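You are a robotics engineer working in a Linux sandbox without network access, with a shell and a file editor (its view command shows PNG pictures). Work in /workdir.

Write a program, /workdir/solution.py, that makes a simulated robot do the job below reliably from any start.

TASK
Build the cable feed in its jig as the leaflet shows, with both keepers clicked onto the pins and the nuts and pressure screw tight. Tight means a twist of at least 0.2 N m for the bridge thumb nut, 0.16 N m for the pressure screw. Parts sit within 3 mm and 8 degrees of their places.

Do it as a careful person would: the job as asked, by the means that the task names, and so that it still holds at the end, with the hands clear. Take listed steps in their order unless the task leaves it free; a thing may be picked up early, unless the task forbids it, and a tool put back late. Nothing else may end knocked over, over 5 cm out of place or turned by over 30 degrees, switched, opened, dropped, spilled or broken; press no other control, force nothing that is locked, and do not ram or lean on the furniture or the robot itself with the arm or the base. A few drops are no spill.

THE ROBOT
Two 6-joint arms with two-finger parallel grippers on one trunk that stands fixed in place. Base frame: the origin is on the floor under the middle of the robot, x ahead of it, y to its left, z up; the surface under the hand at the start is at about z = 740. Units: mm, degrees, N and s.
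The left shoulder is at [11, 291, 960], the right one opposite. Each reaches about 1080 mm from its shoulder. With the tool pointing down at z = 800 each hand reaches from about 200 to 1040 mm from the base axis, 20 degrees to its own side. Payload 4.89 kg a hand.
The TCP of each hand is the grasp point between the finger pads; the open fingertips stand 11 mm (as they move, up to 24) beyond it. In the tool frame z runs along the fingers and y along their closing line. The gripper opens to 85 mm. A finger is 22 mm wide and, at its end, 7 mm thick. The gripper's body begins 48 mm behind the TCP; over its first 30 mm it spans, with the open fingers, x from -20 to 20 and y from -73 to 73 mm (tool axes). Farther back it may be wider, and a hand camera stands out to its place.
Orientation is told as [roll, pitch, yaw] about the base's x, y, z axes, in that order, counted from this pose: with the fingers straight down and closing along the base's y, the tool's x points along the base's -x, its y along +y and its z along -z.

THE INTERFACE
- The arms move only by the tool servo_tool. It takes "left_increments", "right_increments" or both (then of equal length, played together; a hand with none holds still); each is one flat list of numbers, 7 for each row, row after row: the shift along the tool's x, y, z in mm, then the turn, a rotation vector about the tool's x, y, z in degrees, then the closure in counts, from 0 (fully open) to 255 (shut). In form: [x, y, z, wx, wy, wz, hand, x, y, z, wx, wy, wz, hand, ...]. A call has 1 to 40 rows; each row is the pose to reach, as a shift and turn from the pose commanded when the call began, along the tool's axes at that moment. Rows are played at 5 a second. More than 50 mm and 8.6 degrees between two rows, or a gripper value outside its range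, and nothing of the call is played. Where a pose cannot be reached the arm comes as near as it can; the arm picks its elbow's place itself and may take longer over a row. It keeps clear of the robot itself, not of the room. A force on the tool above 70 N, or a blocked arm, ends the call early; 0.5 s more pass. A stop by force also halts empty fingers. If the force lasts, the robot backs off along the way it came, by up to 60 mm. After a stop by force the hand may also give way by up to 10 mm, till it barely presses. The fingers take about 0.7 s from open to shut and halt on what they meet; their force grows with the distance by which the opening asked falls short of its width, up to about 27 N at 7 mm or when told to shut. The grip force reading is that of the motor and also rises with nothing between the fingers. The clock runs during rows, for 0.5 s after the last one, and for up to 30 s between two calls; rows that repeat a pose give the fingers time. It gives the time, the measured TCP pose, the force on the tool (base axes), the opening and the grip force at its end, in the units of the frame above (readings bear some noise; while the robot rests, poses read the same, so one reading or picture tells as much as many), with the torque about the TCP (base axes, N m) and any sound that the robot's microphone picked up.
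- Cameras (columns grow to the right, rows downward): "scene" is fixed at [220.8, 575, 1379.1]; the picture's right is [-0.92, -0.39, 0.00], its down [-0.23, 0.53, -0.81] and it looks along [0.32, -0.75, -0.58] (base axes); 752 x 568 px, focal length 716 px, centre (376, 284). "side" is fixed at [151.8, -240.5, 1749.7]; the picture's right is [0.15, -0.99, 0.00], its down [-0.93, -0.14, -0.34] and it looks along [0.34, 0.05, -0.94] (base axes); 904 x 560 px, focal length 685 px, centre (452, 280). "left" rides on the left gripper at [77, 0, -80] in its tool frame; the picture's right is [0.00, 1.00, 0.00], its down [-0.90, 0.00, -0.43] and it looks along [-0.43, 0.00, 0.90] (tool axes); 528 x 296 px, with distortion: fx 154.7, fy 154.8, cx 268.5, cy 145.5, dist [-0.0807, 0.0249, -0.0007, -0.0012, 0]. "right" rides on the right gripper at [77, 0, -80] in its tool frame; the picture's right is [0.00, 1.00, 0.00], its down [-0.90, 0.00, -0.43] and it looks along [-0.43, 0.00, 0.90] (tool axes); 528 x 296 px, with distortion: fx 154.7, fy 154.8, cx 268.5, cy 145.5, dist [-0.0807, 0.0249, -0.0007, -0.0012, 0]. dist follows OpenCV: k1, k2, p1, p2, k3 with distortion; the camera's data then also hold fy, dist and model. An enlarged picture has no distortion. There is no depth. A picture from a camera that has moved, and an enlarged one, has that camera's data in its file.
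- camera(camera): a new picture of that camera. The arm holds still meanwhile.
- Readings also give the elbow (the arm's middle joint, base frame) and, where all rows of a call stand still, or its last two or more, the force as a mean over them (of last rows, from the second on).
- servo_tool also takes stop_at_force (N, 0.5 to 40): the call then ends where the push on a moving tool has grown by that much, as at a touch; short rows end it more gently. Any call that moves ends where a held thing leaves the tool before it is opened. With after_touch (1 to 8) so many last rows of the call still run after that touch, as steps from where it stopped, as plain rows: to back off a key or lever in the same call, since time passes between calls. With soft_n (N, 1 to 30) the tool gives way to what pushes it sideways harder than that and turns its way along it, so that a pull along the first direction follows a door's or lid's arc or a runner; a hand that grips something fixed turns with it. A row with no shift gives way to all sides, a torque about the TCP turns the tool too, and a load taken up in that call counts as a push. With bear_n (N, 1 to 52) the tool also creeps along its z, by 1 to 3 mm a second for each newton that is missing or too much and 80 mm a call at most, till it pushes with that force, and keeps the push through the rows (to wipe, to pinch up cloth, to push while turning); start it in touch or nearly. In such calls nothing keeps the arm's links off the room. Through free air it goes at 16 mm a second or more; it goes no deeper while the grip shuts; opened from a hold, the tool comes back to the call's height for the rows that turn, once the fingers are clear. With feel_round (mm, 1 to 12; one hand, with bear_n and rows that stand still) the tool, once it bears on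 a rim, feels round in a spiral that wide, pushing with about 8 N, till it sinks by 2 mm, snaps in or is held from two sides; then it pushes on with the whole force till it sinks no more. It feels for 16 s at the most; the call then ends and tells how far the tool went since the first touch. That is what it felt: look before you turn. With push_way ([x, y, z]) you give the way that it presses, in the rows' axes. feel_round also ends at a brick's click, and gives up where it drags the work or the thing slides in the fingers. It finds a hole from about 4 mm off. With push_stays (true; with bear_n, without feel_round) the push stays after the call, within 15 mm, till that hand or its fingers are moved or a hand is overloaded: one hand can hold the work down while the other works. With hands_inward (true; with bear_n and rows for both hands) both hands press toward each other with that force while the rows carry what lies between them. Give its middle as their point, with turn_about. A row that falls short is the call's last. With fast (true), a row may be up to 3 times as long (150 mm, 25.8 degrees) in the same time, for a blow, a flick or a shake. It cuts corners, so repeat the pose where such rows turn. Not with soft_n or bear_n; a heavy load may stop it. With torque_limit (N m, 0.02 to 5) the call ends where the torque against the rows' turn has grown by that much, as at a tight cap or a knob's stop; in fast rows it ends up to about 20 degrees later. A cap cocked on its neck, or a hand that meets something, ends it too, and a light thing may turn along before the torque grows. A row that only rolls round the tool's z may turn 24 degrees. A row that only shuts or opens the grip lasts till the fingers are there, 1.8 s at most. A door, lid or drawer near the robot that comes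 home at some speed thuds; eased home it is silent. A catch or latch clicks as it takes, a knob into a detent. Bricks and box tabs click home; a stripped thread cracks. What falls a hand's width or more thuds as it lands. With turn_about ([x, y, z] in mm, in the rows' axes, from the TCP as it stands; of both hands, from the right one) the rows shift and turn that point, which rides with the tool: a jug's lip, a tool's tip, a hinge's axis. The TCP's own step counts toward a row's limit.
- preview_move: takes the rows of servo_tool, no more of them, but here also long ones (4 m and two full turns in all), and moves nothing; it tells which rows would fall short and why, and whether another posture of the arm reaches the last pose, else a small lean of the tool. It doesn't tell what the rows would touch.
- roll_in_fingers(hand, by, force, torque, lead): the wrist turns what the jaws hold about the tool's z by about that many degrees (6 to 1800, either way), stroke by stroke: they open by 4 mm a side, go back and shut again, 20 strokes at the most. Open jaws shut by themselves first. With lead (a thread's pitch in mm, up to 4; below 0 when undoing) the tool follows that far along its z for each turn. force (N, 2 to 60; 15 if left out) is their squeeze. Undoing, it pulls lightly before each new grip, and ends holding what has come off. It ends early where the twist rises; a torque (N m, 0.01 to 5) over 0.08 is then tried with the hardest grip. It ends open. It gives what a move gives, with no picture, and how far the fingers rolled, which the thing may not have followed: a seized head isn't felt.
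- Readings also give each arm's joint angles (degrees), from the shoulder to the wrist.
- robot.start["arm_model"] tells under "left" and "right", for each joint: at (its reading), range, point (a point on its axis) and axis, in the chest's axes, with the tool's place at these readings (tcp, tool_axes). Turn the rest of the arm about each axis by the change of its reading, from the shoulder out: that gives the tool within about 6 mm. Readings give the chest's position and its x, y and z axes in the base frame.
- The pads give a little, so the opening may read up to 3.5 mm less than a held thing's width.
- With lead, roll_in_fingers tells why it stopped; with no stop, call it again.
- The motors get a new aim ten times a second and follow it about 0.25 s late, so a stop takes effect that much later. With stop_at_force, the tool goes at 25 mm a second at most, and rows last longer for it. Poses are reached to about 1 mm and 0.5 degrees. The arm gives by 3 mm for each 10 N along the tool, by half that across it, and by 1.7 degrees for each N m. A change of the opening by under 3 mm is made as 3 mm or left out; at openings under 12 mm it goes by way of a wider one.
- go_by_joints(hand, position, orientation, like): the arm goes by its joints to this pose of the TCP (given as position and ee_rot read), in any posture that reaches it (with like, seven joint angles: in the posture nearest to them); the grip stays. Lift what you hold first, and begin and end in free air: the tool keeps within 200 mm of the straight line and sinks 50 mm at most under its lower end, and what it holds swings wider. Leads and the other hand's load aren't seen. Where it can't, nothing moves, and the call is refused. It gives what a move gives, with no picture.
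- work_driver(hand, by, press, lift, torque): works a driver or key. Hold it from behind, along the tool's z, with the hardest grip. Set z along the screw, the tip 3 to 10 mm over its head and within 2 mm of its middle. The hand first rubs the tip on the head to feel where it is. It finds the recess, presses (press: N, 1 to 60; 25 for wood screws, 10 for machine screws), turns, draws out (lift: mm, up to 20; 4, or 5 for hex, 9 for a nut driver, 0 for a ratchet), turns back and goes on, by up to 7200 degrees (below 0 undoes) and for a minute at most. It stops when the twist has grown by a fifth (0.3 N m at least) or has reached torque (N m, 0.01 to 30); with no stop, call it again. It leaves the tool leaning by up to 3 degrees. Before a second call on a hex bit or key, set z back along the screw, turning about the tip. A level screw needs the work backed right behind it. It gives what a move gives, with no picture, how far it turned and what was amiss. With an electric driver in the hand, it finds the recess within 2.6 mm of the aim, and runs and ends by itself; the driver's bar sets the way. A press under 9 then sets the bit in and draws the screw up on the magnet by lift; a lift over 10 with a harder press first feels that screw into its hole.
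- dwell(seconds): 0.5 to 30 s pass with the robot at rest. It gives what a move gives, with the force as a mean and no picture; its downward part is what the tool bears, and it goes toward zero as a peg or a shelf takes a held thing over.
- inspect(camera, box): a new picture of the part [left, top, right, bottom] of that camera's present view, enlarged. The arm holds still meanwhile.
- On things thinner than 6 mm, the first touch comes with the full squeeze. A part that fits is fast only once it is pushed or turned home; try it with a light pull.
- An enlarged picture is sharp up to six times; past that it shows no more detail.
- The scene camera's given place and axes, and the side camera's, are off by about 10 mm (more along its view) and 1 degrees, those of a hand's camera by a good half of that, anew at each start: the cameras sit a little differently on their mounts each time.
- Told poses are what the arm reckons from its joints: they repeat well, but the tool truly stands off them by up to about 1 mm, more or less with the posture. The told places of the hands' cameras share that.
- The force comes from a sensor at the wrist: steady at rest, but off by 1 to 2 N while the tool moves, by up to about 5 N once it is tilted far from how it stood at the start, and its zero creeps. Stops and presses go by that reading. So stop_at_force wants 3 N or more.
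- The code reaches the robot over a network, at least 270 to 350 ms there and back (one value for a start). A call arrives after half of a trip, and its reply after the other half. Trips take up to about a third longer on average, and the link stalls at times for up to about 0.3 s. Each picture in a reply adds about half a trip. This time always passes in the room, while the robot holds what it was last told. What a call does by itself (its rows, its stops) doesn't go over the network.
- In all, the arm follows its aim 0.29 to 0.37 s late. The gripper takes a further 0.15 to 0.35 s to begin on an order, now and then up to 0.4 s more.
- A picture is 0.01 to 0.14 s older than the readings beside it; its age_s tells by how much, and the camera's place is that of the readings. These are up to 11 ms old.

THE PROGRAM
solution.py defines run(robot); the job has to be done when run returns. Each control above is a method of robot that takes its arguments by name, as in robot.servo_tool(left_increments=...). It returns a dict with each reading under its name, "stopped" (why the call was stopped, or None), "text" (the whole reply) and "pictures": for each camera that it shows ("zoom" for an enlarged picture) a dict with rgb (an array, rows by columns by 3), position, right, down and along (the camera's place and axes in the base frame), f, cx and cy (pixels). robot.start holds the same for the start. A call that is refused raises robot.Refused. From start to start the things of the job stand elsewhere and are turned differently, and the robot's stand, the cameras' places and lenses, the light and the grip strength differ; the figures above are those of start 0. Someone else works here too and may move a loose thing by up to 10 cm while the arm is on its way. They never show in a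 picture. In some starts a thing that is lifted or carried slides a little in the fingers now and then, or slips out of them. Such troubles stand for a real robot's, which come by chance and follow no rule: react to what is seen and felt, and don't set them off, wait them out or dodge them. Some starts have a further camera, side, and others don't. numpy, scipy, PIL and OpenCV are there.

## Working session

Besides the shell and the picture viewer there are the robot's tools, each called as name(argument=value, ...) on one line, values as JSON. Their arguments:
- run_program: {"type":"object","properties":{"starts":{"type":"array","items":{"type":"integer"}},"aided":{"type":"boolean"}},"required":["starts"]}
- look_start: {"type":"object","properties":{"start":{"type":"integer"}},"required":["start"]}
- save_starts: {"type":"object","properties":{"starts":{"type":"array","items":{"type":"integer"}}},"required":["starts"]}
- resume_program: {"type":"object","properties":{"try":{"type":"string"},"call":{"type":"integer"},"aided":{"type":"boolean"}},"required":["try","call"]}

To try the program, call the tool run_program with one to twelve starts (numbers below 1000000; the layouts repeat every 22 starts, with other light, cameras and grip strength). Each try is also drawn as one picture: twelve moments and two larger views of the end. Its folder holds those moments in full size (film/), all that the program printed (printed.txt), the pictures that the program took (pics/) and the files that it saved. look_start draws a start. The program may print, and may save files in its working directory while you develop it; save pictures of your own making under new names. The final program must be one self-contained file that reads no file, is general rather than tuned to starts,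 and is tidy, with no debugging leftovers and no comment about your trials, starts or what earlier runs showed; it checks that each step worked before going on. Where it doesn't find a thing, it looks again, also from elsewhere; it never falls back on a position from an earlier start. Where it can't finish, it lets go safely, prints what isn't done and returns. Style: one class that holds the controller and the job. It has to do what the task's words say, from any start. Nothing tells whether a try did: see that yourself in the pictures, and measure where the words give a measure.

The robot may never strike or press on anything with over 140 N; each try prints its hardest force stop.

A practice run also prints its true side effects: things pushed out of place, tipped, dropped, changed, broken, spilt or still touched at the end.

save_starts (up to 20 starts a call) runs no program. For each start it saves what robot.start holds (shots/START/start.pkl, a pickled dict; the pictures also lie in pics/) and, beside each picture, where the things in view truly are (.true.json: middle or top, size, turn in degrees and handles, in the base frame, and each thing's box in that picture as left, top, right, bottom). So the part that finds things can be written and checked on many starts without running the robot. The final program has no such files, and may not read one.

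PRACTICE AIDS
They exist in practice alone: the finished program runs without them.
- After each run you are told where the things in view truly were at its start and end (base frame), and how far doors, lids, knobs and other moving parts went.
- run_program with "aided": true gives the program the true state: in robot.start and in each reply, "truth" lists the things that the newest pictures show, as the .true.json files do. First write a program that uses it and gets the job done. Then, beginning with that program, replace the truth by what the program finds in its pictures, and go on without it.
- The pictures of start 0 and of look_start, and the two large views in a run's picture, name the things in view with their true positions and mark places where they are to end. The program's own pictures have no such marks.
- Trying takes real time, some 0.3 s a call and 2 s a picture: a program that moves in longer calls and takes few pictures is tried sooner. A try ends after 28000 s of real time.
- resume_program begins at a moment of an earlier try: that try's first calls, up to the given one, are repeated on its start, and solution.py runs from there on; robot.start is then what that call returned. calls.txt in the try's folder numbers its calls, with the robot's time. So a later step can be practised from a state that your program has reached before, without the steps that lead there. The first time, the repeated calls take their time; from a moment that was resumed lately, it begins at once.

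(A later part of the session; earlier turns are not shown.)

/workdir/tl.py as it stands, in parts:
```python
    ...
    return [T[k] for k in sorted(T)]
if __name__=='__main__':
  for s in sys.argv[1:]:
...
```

View /workdir/pics/m1.png

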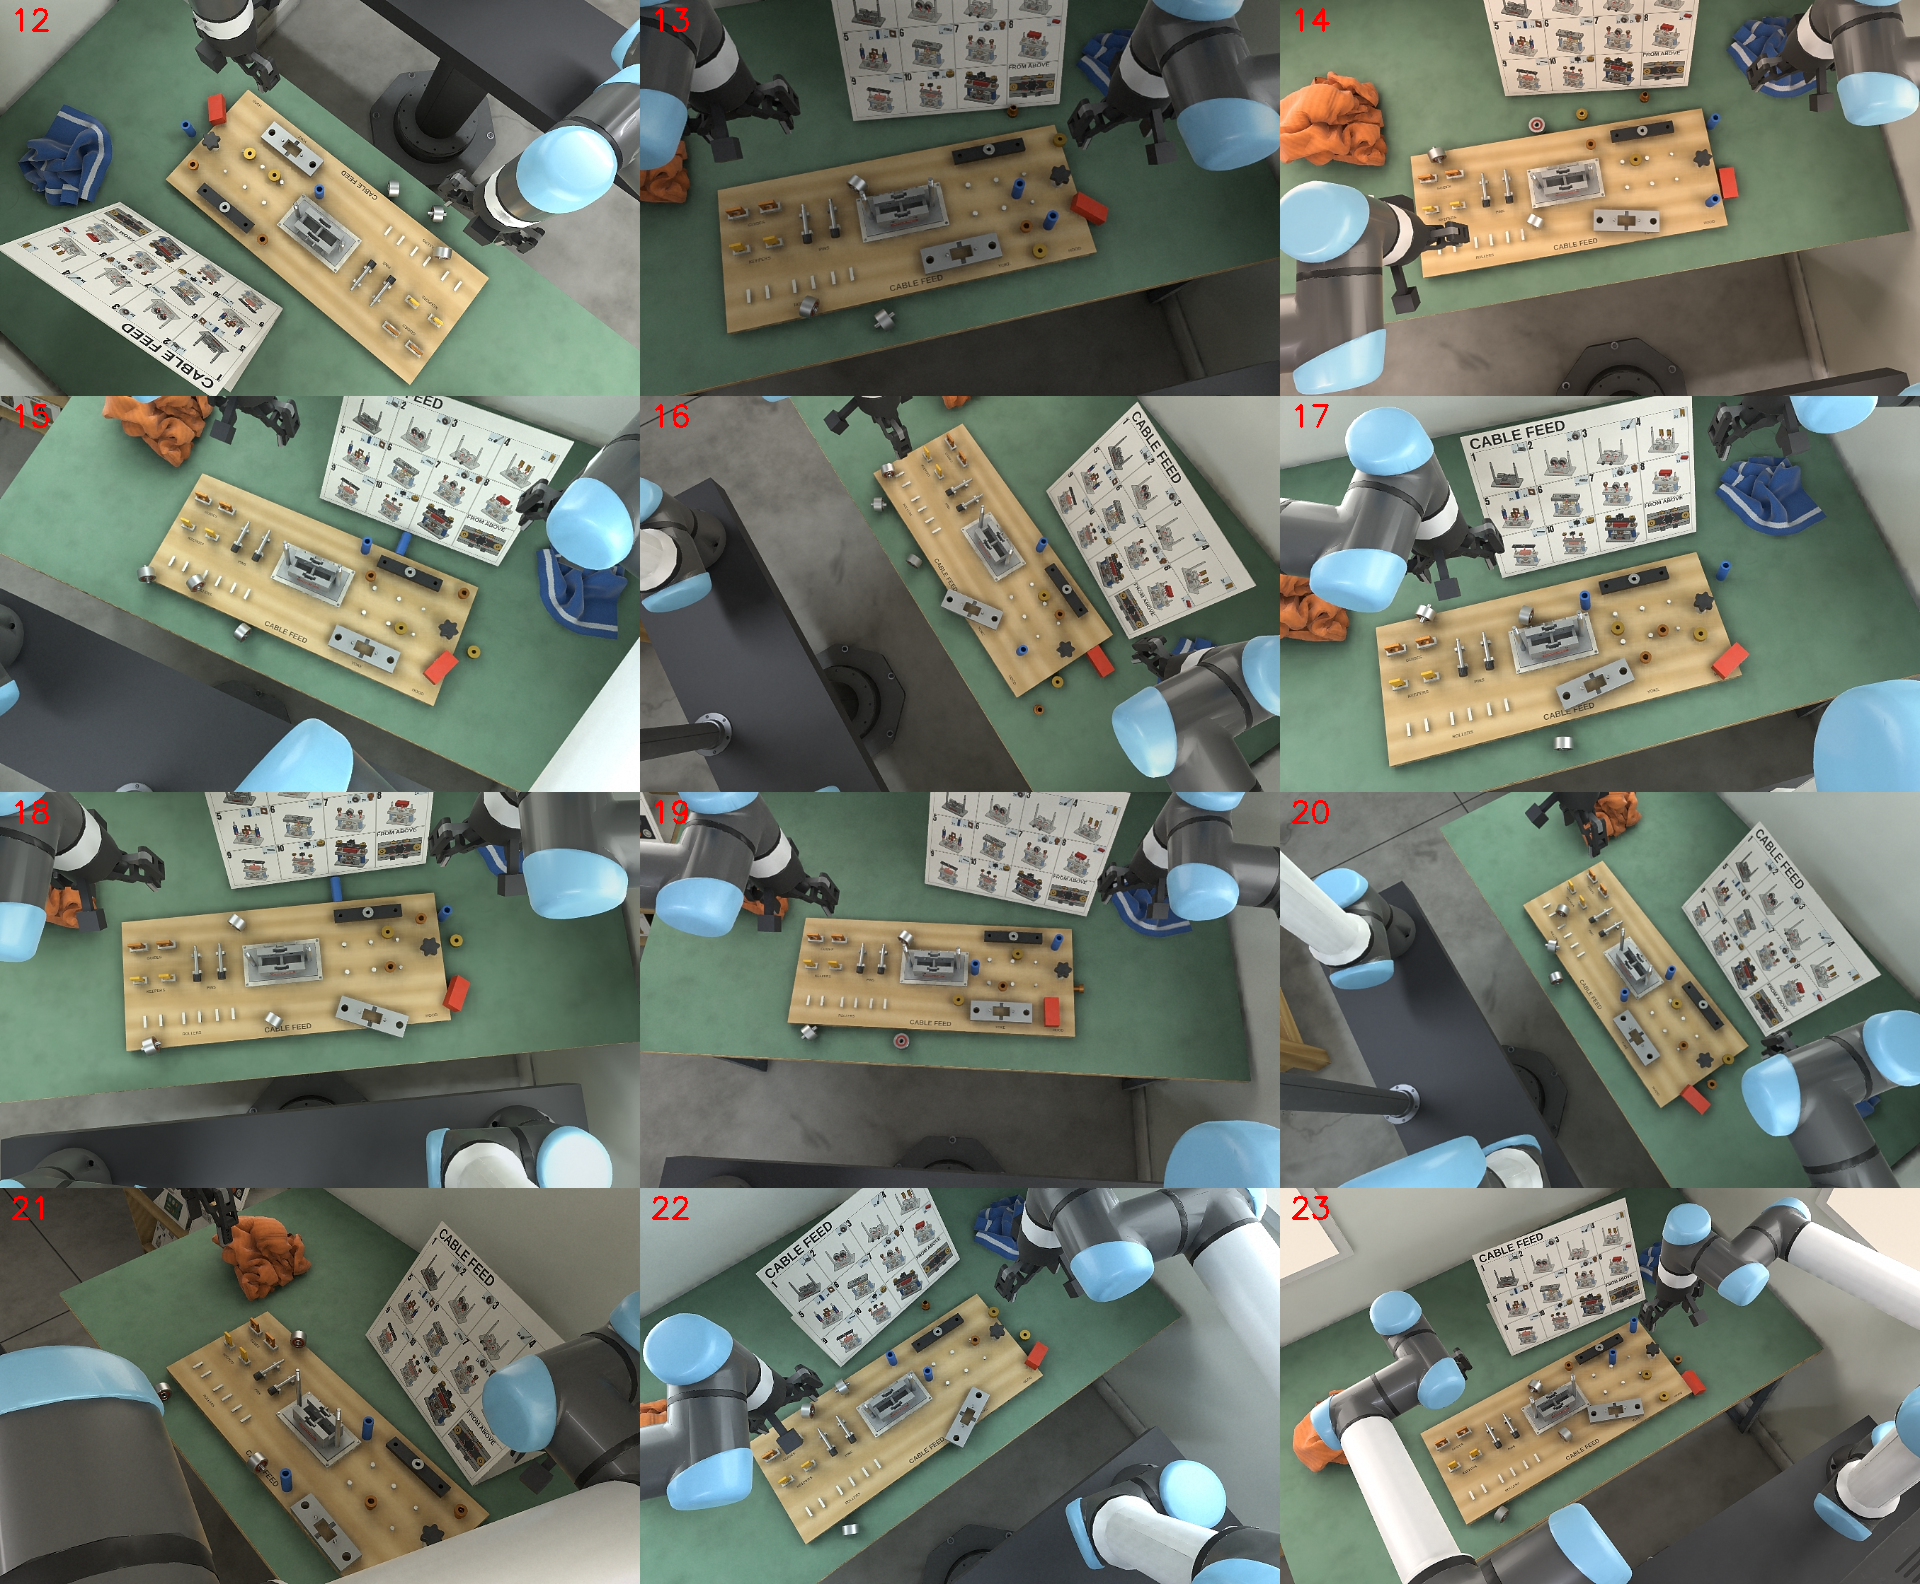

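```bash
mkdir -p /workdir/dev; cd /workdir; cat > dev/base0.py <<'E'
import numpy as np, cv2, pickle, time
from scipy.spatial.transform import Rotation as Rot
R0=np.diag([-1.,1,-1])
def rpy(r,p,y): return Rot.from_euler('xyz',[r,p,y],degrees=True).as_matrix()@R0
class B:
    def __init__(s,robot):
        s.r=robot; s.last=robot.start; s.g={'left':0,'right':0}; s.n=0
    def pose(s,h):
        return np.array(s.last[h+'_position'],float), rpy(*s.last[h+'_ee_rot'])
    def move(s,h,p,R=None,g=None,step=45,**kw):
        p0,Ra=s.pose(h)
        if R is None:R=Ra
        if g is not None: s.g[h]=g
        d=Ra.T@(np.array(p,float)-p0); w=Rot.from_matrix(Ra.T@R).as_rotvec(degrees=True)
        n=int(max(1,np.ceil(np.linalg.norm(d)/step),np.ceil(np.linalg.norm(w)/8)))
        rows=[]
        for i in range(1,n+1): rows+=list(d*i/n)+list(w*i/n)+[s.g[h]]
        s.last=s.r.servo_tool(**{h+'_increments':[float(x) for x in rows]},**kw)
        return s.last
    def zoom(s,c,box,name):
        o=s.r.inspect(camera=c,box=[int(b) for b in box]); p=o['pictures']['zoom']
        cv2.imwrite(name+'.png',p['rgb'][:,:,::-1]); pickle.dump((p,{k:v for k,v in s.last.items() if k!='pictures'}),open(name+'.pkl','wb'))
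        return o
E
cat dev/base0.py > solution.py; cat >> solution.py <<'E'
def run(robot):
    b=B(robot)
    o=b.move('right',[640,-250,1000],rpy(0,-30,0))
    print(o['text']); print(o.keys(), o['pictures'].keys())
    o=robot.camera(camera='right'); print(o['text'])
    cv2.imwrite('full.png',o['pictures']['right']['rgb'][:,:,::-1])
    o=b.zoom('right',[130,0,400,200],'z0'); print(o['text']); print({k:(v if k!='rgb' else v.shape) for k,v in o['pictures']['zoom'].items()})
    o=b.zoom('right',[200,50,280,110],'z1'); print(o['text']); print({k:(v if k!='rgb' else v.shape) for k,v in o['pictures']['zoom'].items()})
    o=b.zoom('right',[0,0,528,296],'z2'); print(o['text']); print({k:(v if k!='rgb' else v.shape) for k,v in o['pictures']['zoom'].items()})
    o=b.zoom('side',[380,0,680,160],'z3'); print(o['text']); print({k:(v if k!='rgb' else v.shape) for k,v in o['pictures']['zoom'].items()})
    o=b.zoom('scene',[270,220,400,370],'z4'); print(o['text']); print({k:(v if k!='rgb' else v.shape) for k,v in o['pictures']['zoom'].items()})
E
```

```text
(no output)
```

run_program(starts=[0])

```text
start 0: the program ran to its end; ended at 5 s after 7 calls; force stops 0; side effects: none; picture: runs/003_start0/film.png
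truly, at the start (base frame, mm): lower roller middle [658.0, 68.0, 775.0], turned 141.0 degrees; axle pin middle [574.0, 20.0, 770.0], turned -90.0 degrees; cable guide middle [620.0, 130.0, 774.0], turned -90.0 degrees; spring sleeve middle [649.0, -160.0, 784.0], turned 122.0 degrees; post bushing middle [573.0, -350.0, 769.0], turned -21.0 degrees; lower roller middle [379.0, 129.0, 758.0], turned 63.0 degrees; axle pin middle [574.0, 70.0, 770.0], turned -90.0 degrees; cable guide middle [620.0, 188.0, 774.0], turned -90.0 degrees; spring sleeve middle [566.0, -208.0, 784.0], turned 31.0 degrees; post bushing middle [733.0, -312.0, 752.0], turned 82.0 degrees; roller yoke middle [432.0, -225.0, 769.0], turned 117.0 degrees; top roller middle [661.0, -27.0, 775.0], turned -2.0 degrees; roller hood middle [458.0, -451.0, 762.0], turned -65.0 degrees; feed bridge middle [645.0, -290.0, 770.0], turned -90.0 degrees; pin keeper middle [550.0, 130.0, 776.0], turned -90.0 degrees; bridge thumb nut middle [609.0, -434.0, 765.0], turned -94.0 degrees
truly, at the end (base frame, mm): lower roller middle [658.0, 68.0, 775.0], turned 141.0 degrees; axle pin middle [574.0, 20.0, 770.0], turned -90.0 degrees; cable guide middle [620.0, 130.0, 774.0], turned -90.0 degrees; spring sleeve middle [649.0, -160.0, 784.0], turned 122.0 degrees; post bushing middle [573.0, -350.0, 769.0], turned -21.0 degrees; lower roller middle [379.0, 129.0, 758.0], turned 63.0 degrees; axle pin middle [574.0, 70.0, 770.0], turned -90.0 degrees; cable guide middle [620.0, 188.0, 774.0], turned -90.0 degrees; spring sleeve middle [566.0, -208.0, 784.0], turned 31.0 degrees; post bushing middle [733.0, -312.0, 752.0], turned 82.0 degrees; roller yoke middle [432.0, -225.0, 769.0], turned 117.0 degrees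; top roller middle [661.0, -27.0, 775.0], turned -2.0 degrees; roller hood middle [458.0, -451.0, 762.0], turned -65.0 degrees; feed bridge middle [645.0, -290.0, 770.0], turned -90.0 degrees; pin keeper middle [550.0, 130.0, 776.0], turned -90.0 degrees; bridge thumb nut middle [609.0, -434.0, 765.0], turned -94.0 degrees
3, 0.0, 86.4, 98.7, 89.9, 20.8]
left_elbow: [142.1, 381.0, 1375.2]
right_position: [639.4, -250.0, 999.8]
right_ee_rot: [-0.2, -29.7, 0.0]
right_wrist_force: [-0.5, 0.5, 0.0]
right_torque: [-0.05, -0.05, -0.04]
right_width: 85.2
right_grip_force: 0.0
right_joint angles: [4.5, 8.1, 0.0, 116.0, 153.8, 92.4, 3.9]
right_elbow: [118.9, -407.8, 1380.9]
right joints allow a turn about the tool's z of: [170.0, -170.0]
chest position: [-0.0, -0.1, 959.9]
chest axes: [[1.0, 0.0001, 0.0], [-0.0001, 1.0, -0.0001], [0.0, 0.0001, 1.0]]
dict_keys(['stopped', 'text', 'clock', 'left_position', 'left_ee_rot', 'left_wrist_force', 'left_torque', 'left_width', 'left_grip_force', 'left_joint angles', 'left_elbow', 'right_position', 'right_ee_rot', 'right_wrist_force', 'right_torque', 'right_width', 'right_grip_force', 'right_joint angles', 'right_elbow', "right joints allow a turn about the tool's z of", 'chest position', 'chest axes', 'pictures']) dict_keys([])
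taken
1.39 times; it has an f, cx and cy of its own
{'position': array([ 533. , -250.4, 1031. ]), 'right': array([-1.2e-03,  1.0e+00, -6.0e-04]), 'down': array([0.5691, 0.0012, 0.8223]), 'along': array([ 8.223e-01,  6.000e-04, -5.691e-01]), 'f': 214.9, 'cx': 268.0, 'cy': 215.7, 'age_s': 0.044, 'rgb': (296, 528, 3)}
4.66 times; it has an f, cx and cy of its own
{'position': array([ 533.1, -250.3, 1031. ]), 'right': array([-1.2e-03,  1.0e+00, -6.0e-04]), 'down': array([0.5691, 0.0012, 0.8223]), 'along': array([ 8.223e-01,  6.000e-04, -5.691e-01]), 'f': 720.3, 'cx': 401.9, 'cy': 462.0, 'age_s': 0.039, 'rgb': (296, 528, 3)}
0.94 times; it has an f, cx and cy of its own
{'position': array([ 533.1, -250.3, 1031. ]), 'right': array([-1.2e-03,  1.0e+00, -6.0e-04]), 'down': array([0.5691, 0.0012, 0.8223]), 'along': array([ 8.223e-01,  6.000e-04, -5.691e-01]), 'f': 146.1, 'cx': 265.8, 'cy': 144.9, 'age_s': 0.024, 'rgb': (296, 528, 3)}
3.01 times; it has an f, cx and cy of its own
{'position': array([ 151.8, -240.5, 1749.7]), 'right': array([ 0.1501, -0.9887,  0.    ]), 'down': array([-0.9293, -0.1411, -0.3412]), 'along': array([ 0.3374,  0.0512, -0.94  ]), 'f': 2063.1, 'cx': 217.0, 'cy': 843.7, 'age_s': 0.057, 'rgb': (560, 904, 3)}
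3.79 times; it has an f, cx and cy of its own
{'position': array([ 220.8,  575. , 1379.1]), 'right': array([-0.9194, -0.3932,  0.    ]), 'down': array([-0.2285,  0.5342, -0.8139]), 'along': array([ 0.32  , -0.7483, -0.581 ]), 'f': 2710.0, 'cx': 531.3, 'cy': 242.3, 'age_s': 0.079, 'rgb': (568, 752, 3)}
```

```bash
cd /workdir; ls -R runs/003_start0 | head -50; cat runs/003_start0/calls.txt | cut -c1-200
```

```text
runs/003_start0:
calls.txt
film
film.png
full.png
pics
printed.txt
solution.py
z0.pkl
z0.png
z1.pkl
z1.png
z2.pkl
z2.png
z3.pkl
z3.png
z4.pkl
z4.png

runs/003_start0/film:
00_0s.png
01_0s.png
02_0s.png
03_0s.png
04_0s.png
05_0s.png
06_5s.png
07_5s.png
08_5s.png
09_5s.png
10_5s.png
11_5s.png

runs/003_start0/pics:
000_left.json
000_left.png
000_right.json
000_right.png
000_scene.json
000_scene.png
000_side.json
000_side.png
002_right.json
002_right.png
003_zoom.json
003_zoom.png
004_zoom.json
004_zoom.png
005_zoom.json
005_zoom.png
1 2.1 s servo_tool
2 2.4 s camera
3 2.9 s inspect
4 3.3 s inspect
5 3.8 s inspect
6 4.3 s inspect
7 4.8 s inspect
```

```bash
cd /workdir; cat > mont.py <<'E'
import cv2,sys,numpy as np,glob
def mont(files,cols,out='pics/m.png',scale=1.0,label=True):
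    ims=[cv2.imread(f) for f in files]
    ims=[cv2.resize(i,None,fx=scale,fy=scale,interpolation=cv2.INTER_CUBIC if scale>1 else cv2.INTER_AREA) for i in ims]
    h=max(i.shape[0] for i in ims);w=max(i.shape[1] for i in ims)
    rows=(len(ims)+cols-1)//cols
    M=np.zeros((rows*h,cols*w,3),np.uint8)
    for k,(i,f) in enumerate(zip(ims,files)):
        if label: cv2.putText(i,f.split('/')[-1][:-4],(3,13),0,0.45,(0,0,255),1)
        M[k//cols*h:k//cols*h+i.shape[0],k%cols*w:k%cols*w+i.shape[1]]=i
    cv2.imwrite(out,M)
if __name__=='__main__':
    mont(sys.argv[3:],int(sys.argv[1]),scale=float(sys.argv[2]))
E
python3 mont.py 2 1 runs/003_start0/{full,z0,z1,z2,z3,z4}.png
```

```text
(no output)
```

View /workdir/pics/m.png

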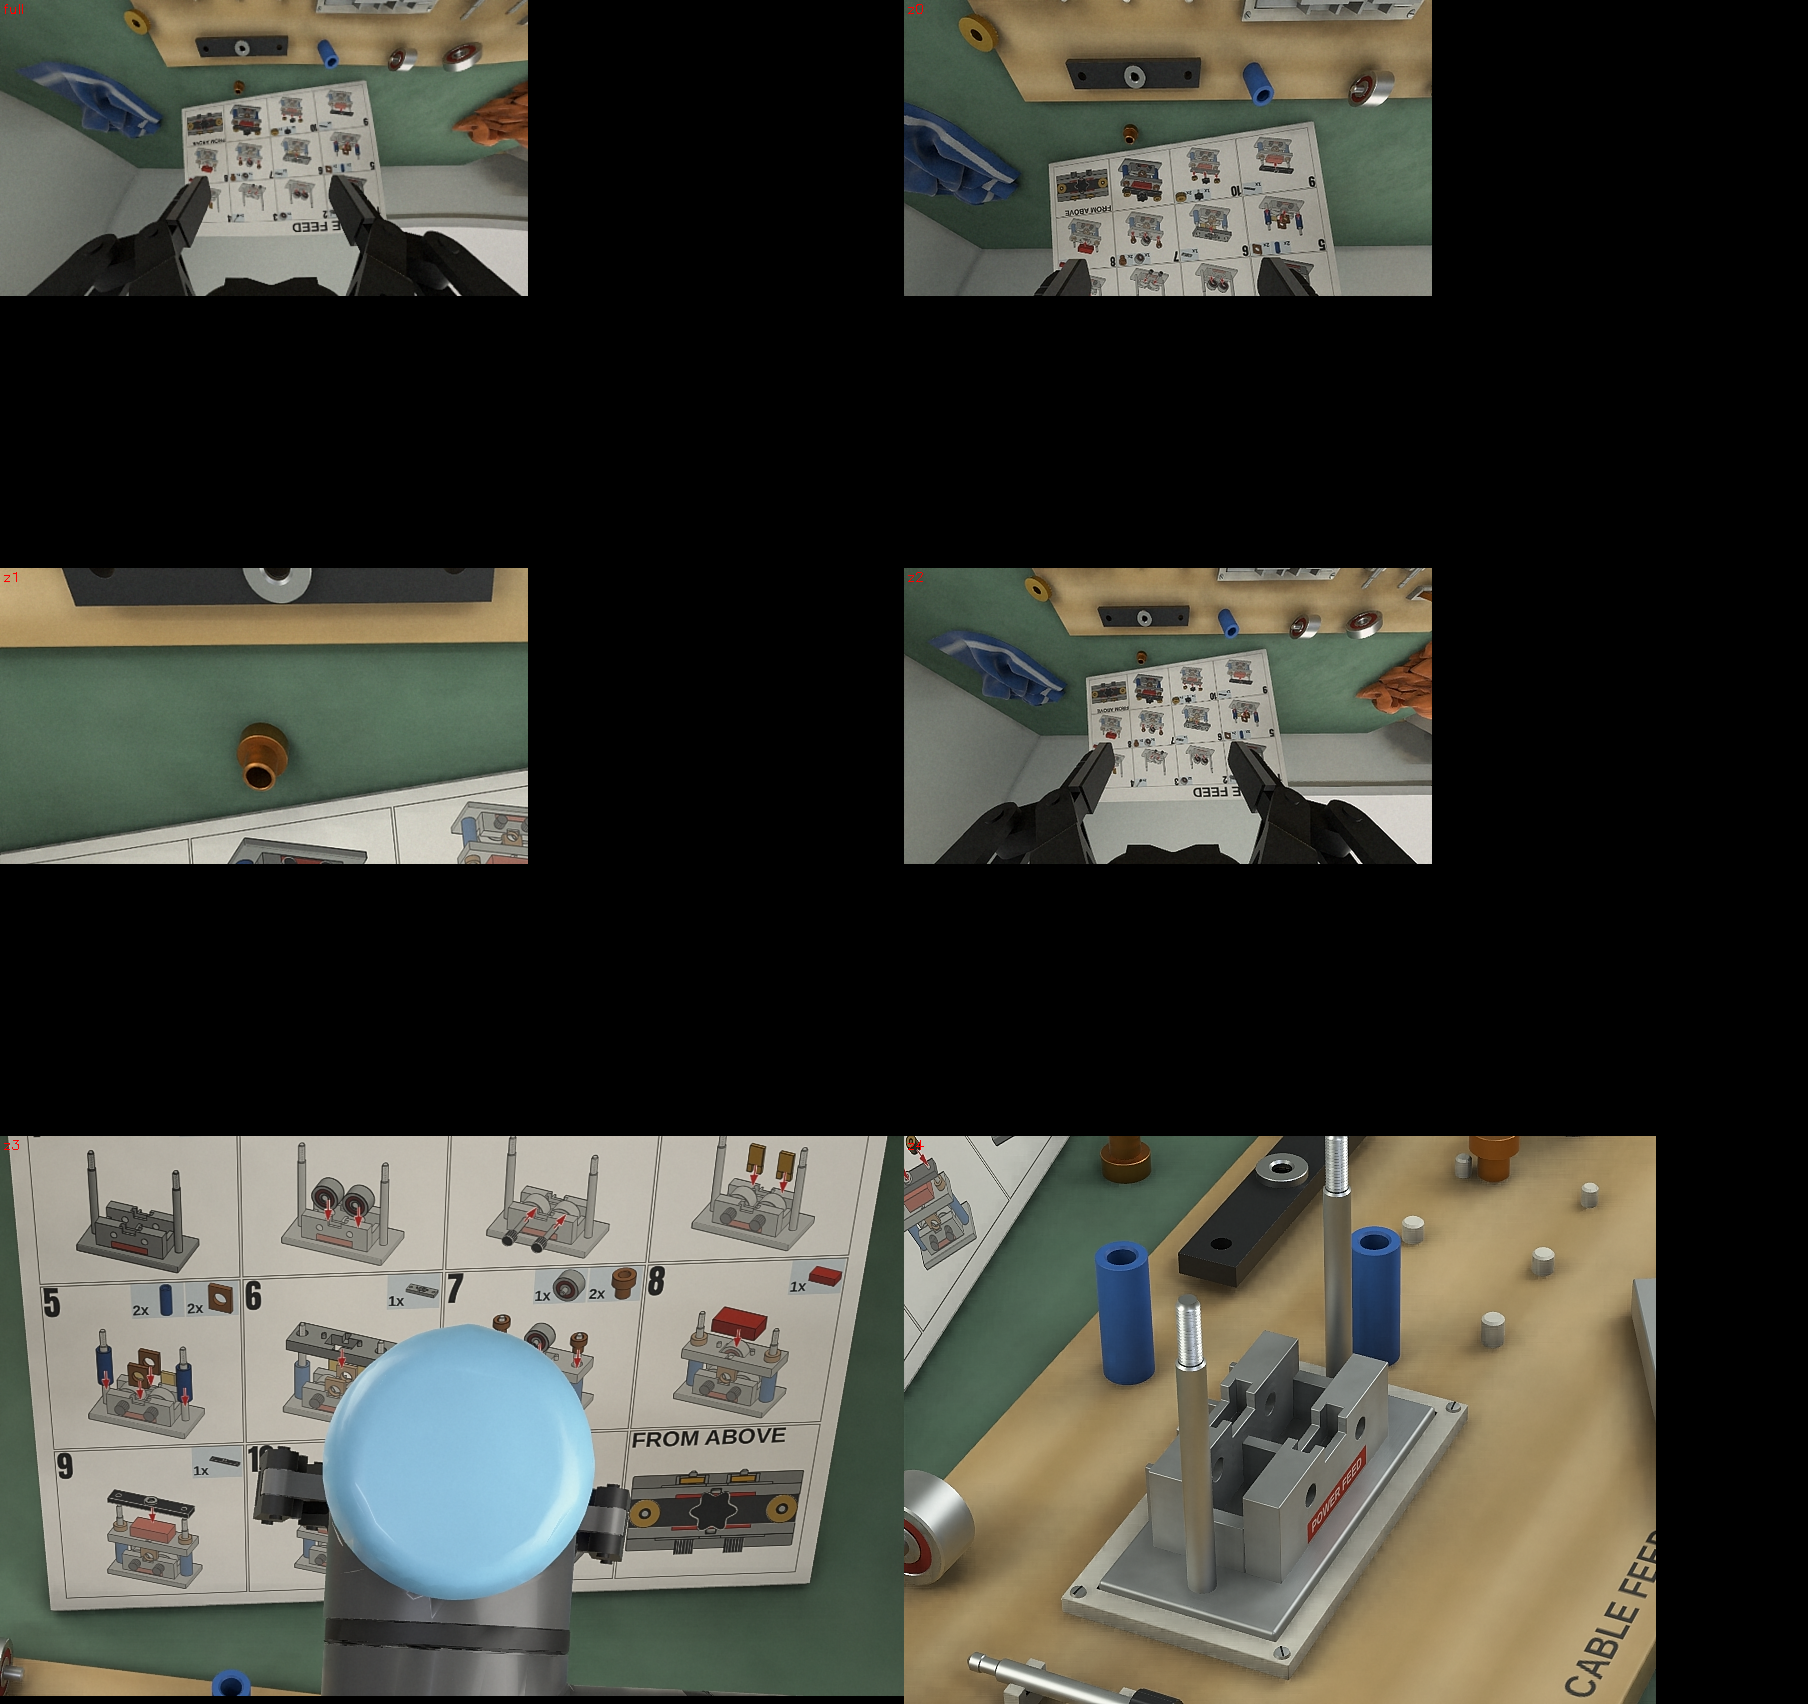

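```bash
cd /workdir; cat >> dev/base0.py <<'E'
    def campose(s,h):
        p,R=s.pose(h)
        a=np.array([-0.43,0,0.9028]);a/=np.linalg.norm(a); r=np.array([0,1.,0]); d=np.cross(a,r)
        return p+R@np.array([77,0,-80.]), R@np.stack([r,d,a],1)
    def zoomat(s,h,P,z,name):
        c,Rc=s.campose(h); pic=s.r.start['pictures'][h]
        q=Rc.T@(np.array(P,float)-c); x,y=q[:2]/q[2]; r2=x*x+y*y; k=pic['dist']; f=1+k[0]*r2+k[1]*r2*r2
        u=pic['cx']+pic['f']*x*f; v=pic['cy']+pic['f']*y*f
        w,hh=264/z,148/z
        u=np.clip(u,w,528-w); v=np.clip(v,hh,296-hh)
        return s.zoom(h,[u-w,v-hh,u+w,v+hh],name)
    def view(s,h,P,az,el,dist,z,name,off=0):
        # camera looks at P from azimuth az (tool yaw), tool pitch el
        R=rpy(0,el,az)
        a=R@np.array([-0.43,0,0.9028]); a=Rot.from_rotvec(R[:,1]*off,degrees=True).apply(a)
        c=np.array(P,float)-a*dist
        s.move(h,c-R@np.array([77,0,-80.]),R)
        return s.zoomat(h,P,z,name)
E
cat dev/base0.py > solution.py; cat >> solution.py <<'E'
def run(robot):
    b=B(robot)
    b.move('right',[400,-500,1100]); b.move('left',[400,500,1100])
    k=0
    for j in range(3):
        for i in range(2):
            b.zoom('scene',[335+i*120,5+j*50,335+i*120+125,5+j*50+70],f'l{j}{i}')
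E
```

```text
(no output)
```

run_program(starts=[10])

```text
start 10: the program ran to its end; ended at 8 s after 8 calls; force stops 0; side effects: none; picture: runs/004_start10/film.png
truly, at the start (base frame, mm): lower roller middle [283.0, 211.0, 758.0], turned -38.0 degrees; axle pin middle [474.0, 170.0, 770.0], turned -90.0 degrees; cable guide middle [520.0, 280.0, 774.0], turned -90.0 degrees; spring sleeve middle [427.0, -85.0, 784.0], turned -90.0 degrees; post bushing middle [563.0, -14.0, 769.0], turned -157.0 degrees; lower roller middle [286.0, 74.0, 758.0], turned -61.0 degrees; axle pin middle [474.0, 220.0, 770.0], turned -90.0 degrees; cable guide middle [520.0, 338.0, 774.0], turned -90.0 degrees; spring sleeve middle [488.0, -65.0, 784.0], turned -139.0 degrees; post bushing middle [375.0, -222.0, 769.0], turned 176.0 degrees; roller yoke middle [361.0, -54.0, 769.0], turned 78.0 degrees; top roller middle [572.0, 108.0, 775.0], turned 129.0 degrees; roller hood middle [543.0, -268.0, 767.0], turned 53.0 degrees; feed bridge middle [545.0, -140.0, 770.0], turned -90.0 degrees; pin keeper middle [450.0, 280.0, 776.0], turned -90.0 degrees; bridge thumb nut middle [399.0, -281.0, 765.0], turned -5.0 degrees
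truly, at the end (base frame, mm): lower roller middle [283.0, 211.0, 758.0], turned -38.0 degrees; axle pin middle [474.0, 170.0, 770.0], turned -90.0 degrees; cable guide middle [520.0, 280.0, 774.0], turned -90.0 degrees; spring sleeve middle [427.0, -85.0, 784.0], turned -90.0 degrees; post bushing middle [563.0, -14.0, 769.0], turned -157.0 degrees; lower roller middle [286.0, 74.0, 758.0], turned -61.0 degrees; axle pin middle [474.0, 220.0, 770.0], turned -90.0 degrees; cable guide middle [520.0, 338.0, 774.0], turned -90.0 degrees; spring sleeve middle [488.0, -65.0, 784.0], turned -139.0 degrees; post bushing middle [375.0, -222.0, 769.0], turned 176.0 degrees; roller yoke middle [361.0, -54.0, 769.0], turned 78.0 degrees; top roller middle [572.0, 108.0, 775.0], turned 129.0 degrees; roller hood middle [543.0, -268.0, 767.0], turned 53.0 degrees; feed bridge middle [545.0, -140.0, 770.0], turned -90.0 degrees; pin keeper middle [450.0, 280.0, 776.0], turned -90.0 degrees; bridge thumb nut middle [399.0, -281.0, 765.0], turned -5.0 degrees
```

```bash
cd /workdir; python3 mont.py 2 1.3 runs/004_start10/l??.png
```

```text
(no output)
```

View /workdir/pics/m.png

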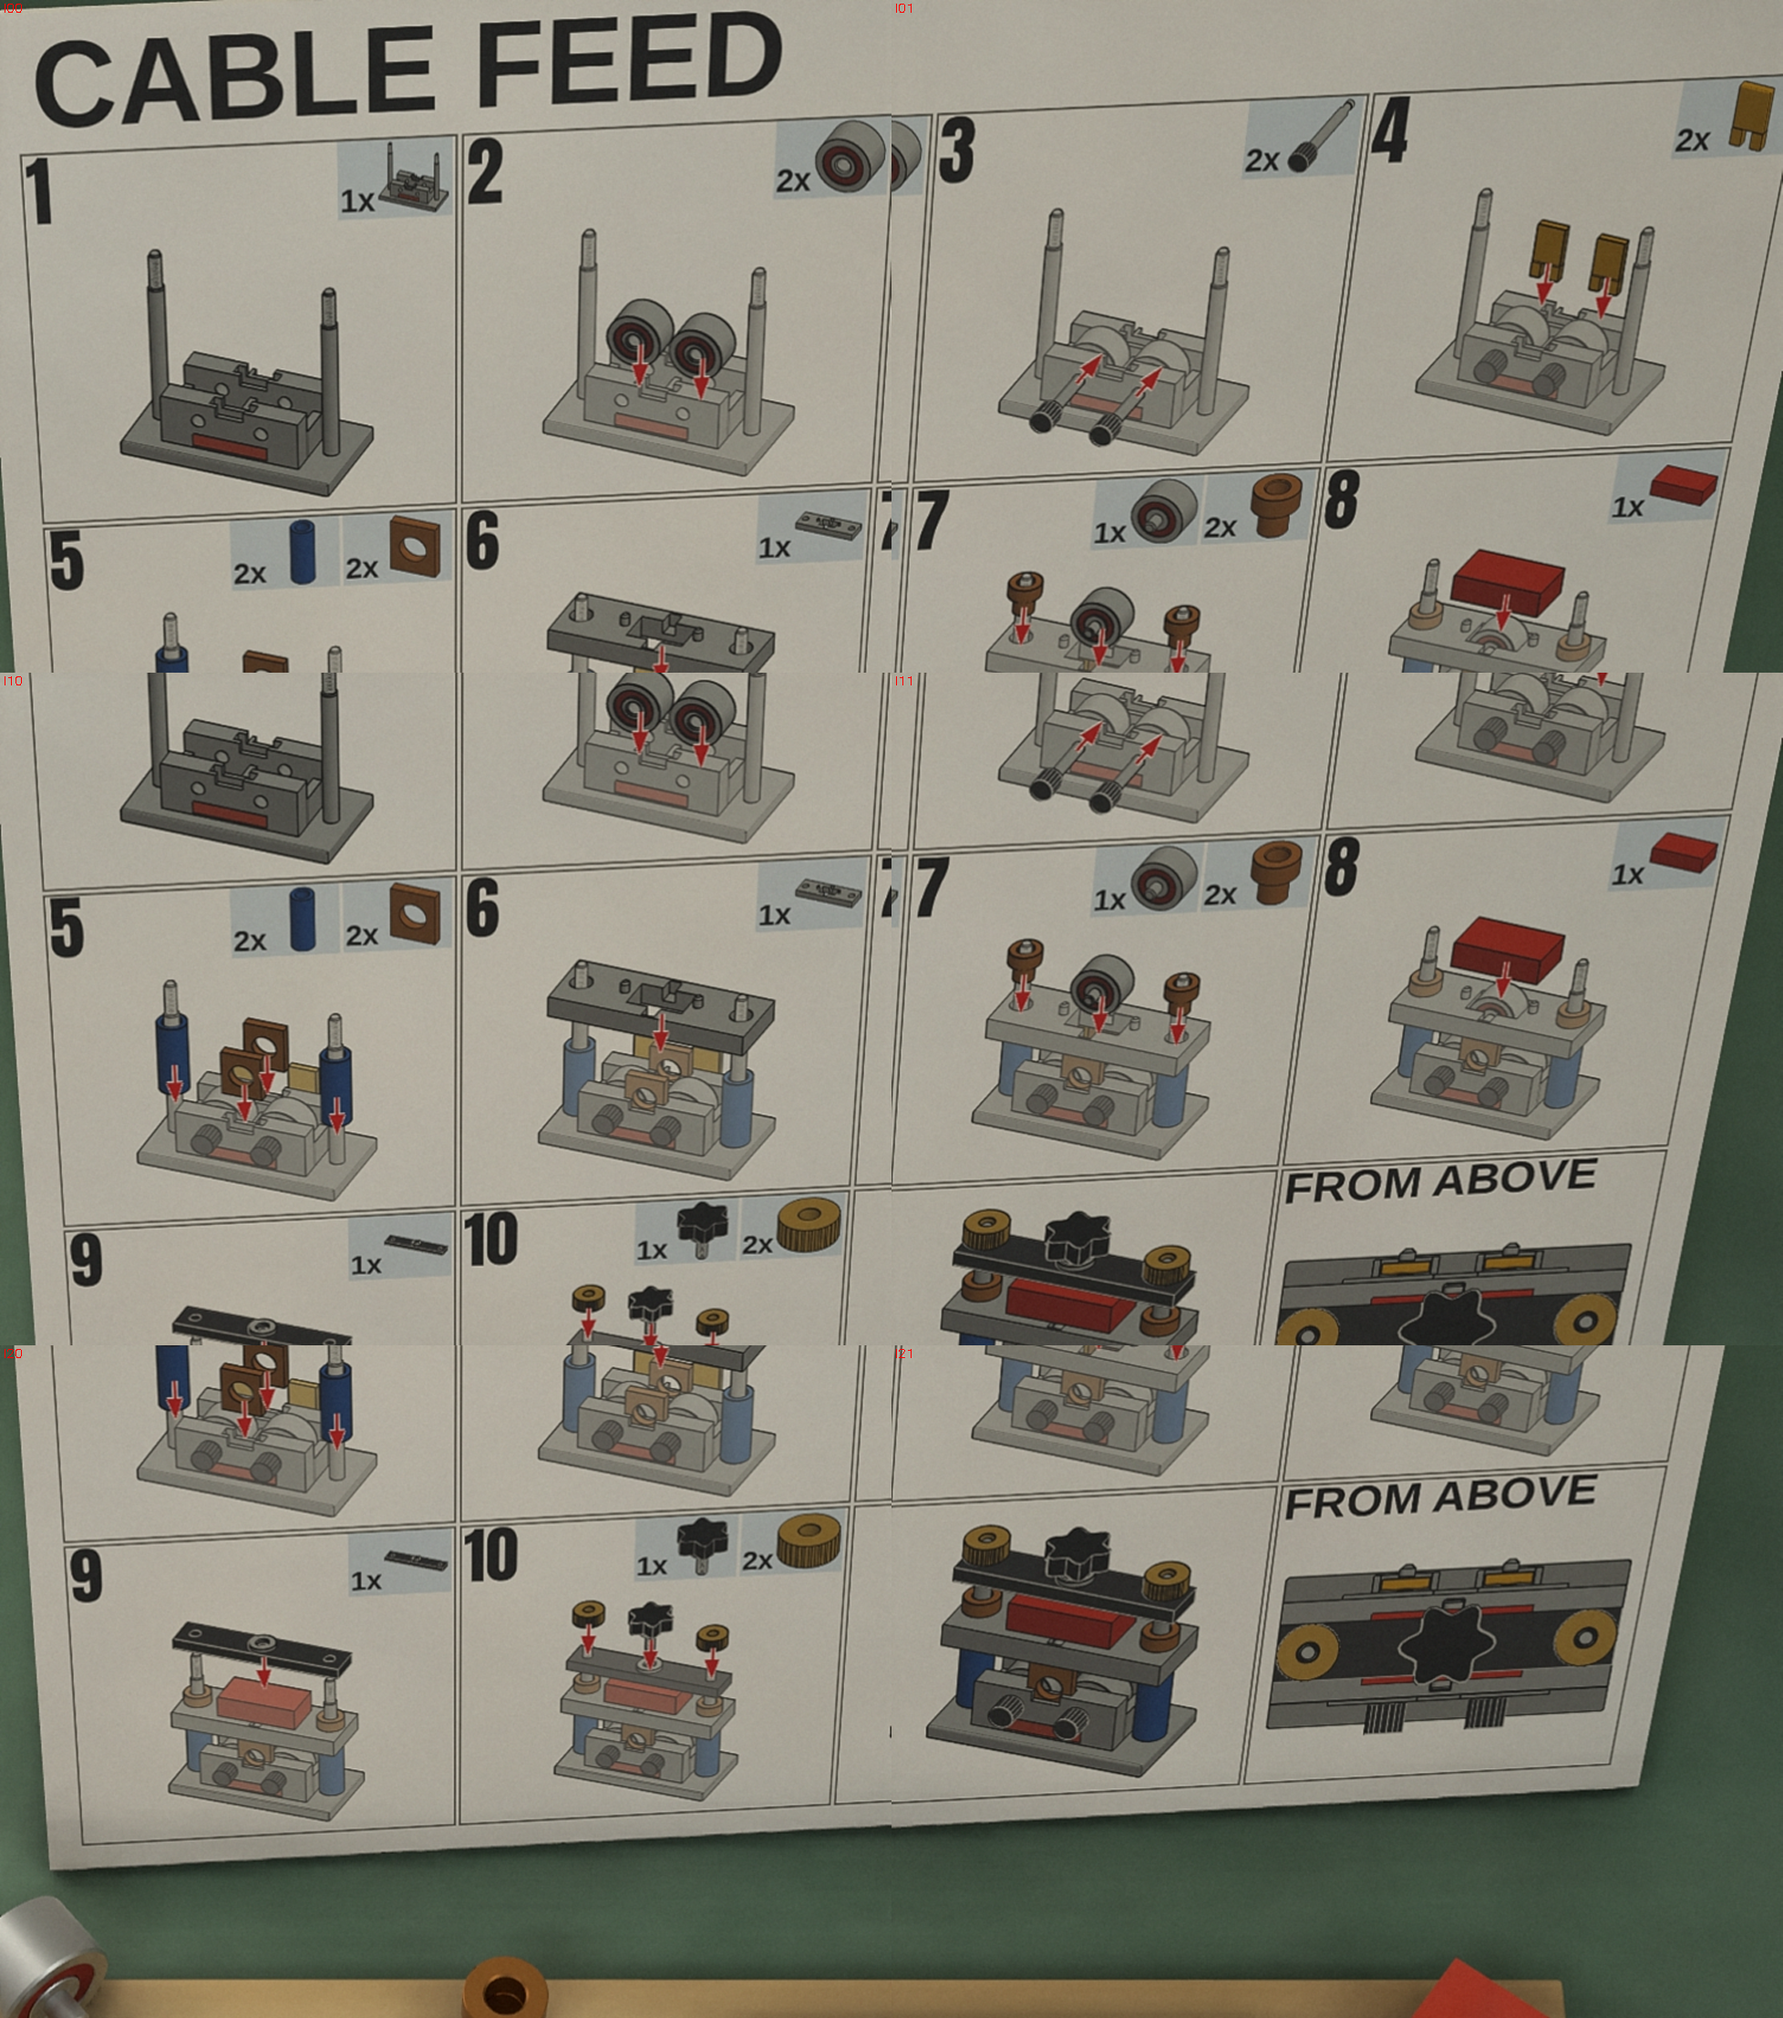

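```bash
cd /workdir; cat dev/base0.py > solution.py; cat >> solution.py <<'E'
def run(robot):
    b=B(robot)
    J=np.array([565,-100,790.])
    b.move('left',[450,450,1100])
    h='right'
    b.move(h,[500,-200,1050])
    k=0
    for az,el,d in [(0,0,260),(0,25.5,260),(0,-25,260),(45,0,260),(90,0,260),(135,0,260),(160,-10,260),(90,25.5,260),(0,0,260),(-45,0,260),(-90,0,260),(-135,0,260),(-160,-10,260),(-90,25.5,260),(0,0,260)]:
        o=b.view(h,J,az,el,d,3.2,f'j{k:02d}a')
        for n,dy in (('b',-30),('c',30)):
            b.zoomat(h,J+[0,dy,0],6,f'j{k:02d}{n}')
        print(k,b.last['right_position'],b.last['right_ee_rot'],b.last['stopped'])
        k+=1
E
```

```text
(no output)
```

run_program(starts=[0])

```text
start 0: the program ran to its end; ended at 63 s after 62 calls; force stops 0; side effects: none; picture: runs/005_start0/film.png
truly, at the start (base frame, mm): lower roller middle [658.0, 68.0, 775.0], turned 141.0 degrees; axle pin middle [574.0, 20.0, 770.0], turned -90.0 degrees; cable guide middle [620.0, 130.0, 774.0], turned -90.0 degrees; spring sleeve middle [649.0, -160.0, 784.0], turned 122.0 degrees; post bushing middle [573.0, -350.0, 769.0], turned -21.0 degrees; lower roller middle [379.0, 129.0, 758.0], turned 63.0 degrees; axle pin middle [574.0, 70.0, 770.0], turned -90.0 degrees; cable guide middle [620.0, 188.0, 774.0], turned -90.0 degrees; spring sleeve middle [566.0, -208.0, 784.0], turned 31.0 degrees; post bushing middle [733.0, -312.0, 752.0], turned 82.0 degrees; roller yoke middle [432.0, -225.0, 769.0], turned 117.0 degrees; top roller middle [661.0, -27.0, 775.0], turned -2.0 degrees; roller hood middle [458.0, -451.0, 762.0], turned -65.0 degrees; feed bridge middle [645.0, -290.0, 770.0], turned -90.0 degrees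; pin keeper middle [550.0, 130.0, 776.0], turned -90.0 degrees; bridge thumb nut middle [609.0, -434.0, 765.0], turned -94.0 degrees
truly, at the end (base frame, mm): lower roller middle [658.0, 68.0, 775.0], turned 141.0 degrees; axle pin middle [574.0, 20.0, 770.0], turned -90.0 degrees; cable guide middle [620.0, 130.0, 774.0], turned -90.0 degrees; spring sleeve middle [649.0, -160.0, 784.0], turned 122.0 degrees; post bushing middle [573.0, -350.0, 769.0], turned -21.0 degrees; lower roller middle [379.0, 129.0, 758.0], turned 63.0 degrees; axle pin middle [574.0, 70.0, 770.0], turned -90.0 degrees; cable guide middle [620.0, 188.0, 774.0], turned -90.0 degrees; spring sleeve middle [566.0, -208.0, 784.0], turned 31.0 degrees; post bushing middle [733.0, -312.0, 752.0], turned 82.0 degrees; roller yoke middle [432.0, -225.0, 769.0], turned 117.0 degrees; top roller middle [661.0, -27.0, 775.0], turned -2.0 degrees; roller hood middle [458.0, -451.0, 762.0], turned -65.0 degrees; feed bridge middle [645.0, -290.0, 770.0], turned -90.0 degrees; pin keeper middle [550.0, 130.0, 776.0], turned -90.0 degrees; bridge thumb nut middle [609.0, -434.0, 765.0], turned -94.0 degrees
0 [530.2, -100.2, 945.1] [0.2, 0.2, 0.0] None
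1 [599.6, -99.8, 945.0] [0.1, 25.3, 0.1] None
2 [468.7, -99.7, 915.9] [-0.1, -24.9, 0.2] None
3 [540.3, -125.0, 944.3] [-0.1, 0.0, 44.7] None
4 [564.7, -134.2, 944.3] [0.2, -0.1, 90.3] None
5 [589.7, -124.5, 945.1] [-0.1, -0.1, 134.9] None
6 [622.1, -122.1, 936.5] [0.1, -9.8, 159.8] None
7 [565.7, -64.7, 944.7] [-0.4, 25.4, 90.0] None
8 [529.8, -99.3, 945.1] [-0.1, 0.3, 0.0] None
9 [540.5, -75.1, 944.7] [-0.2, 0.0, -45.1] None
10 [565.0, -65.7, 944.7] [0.0, 0.2, -89.9] None
11 [589.7, -76.0, 944.6] [-0.2, 0.1, -135.1] None
12 [617.4, -79.4, 937.8] [-0.2, -8.3, -155.5] None
13 [564.8, -135.0, 944.4] [0.0, 25.8, -90.2] None
14 [530.6, -99.8, 945.1] [-0.1, 0.2, 0.1] None
```

```bash
cd /workdir; python3 mont.py 3 1.2 runs/005_start0/j{00,01,02,03,04,05,06,07,09,10,11,12}a.png
```

```text
(no output)
```

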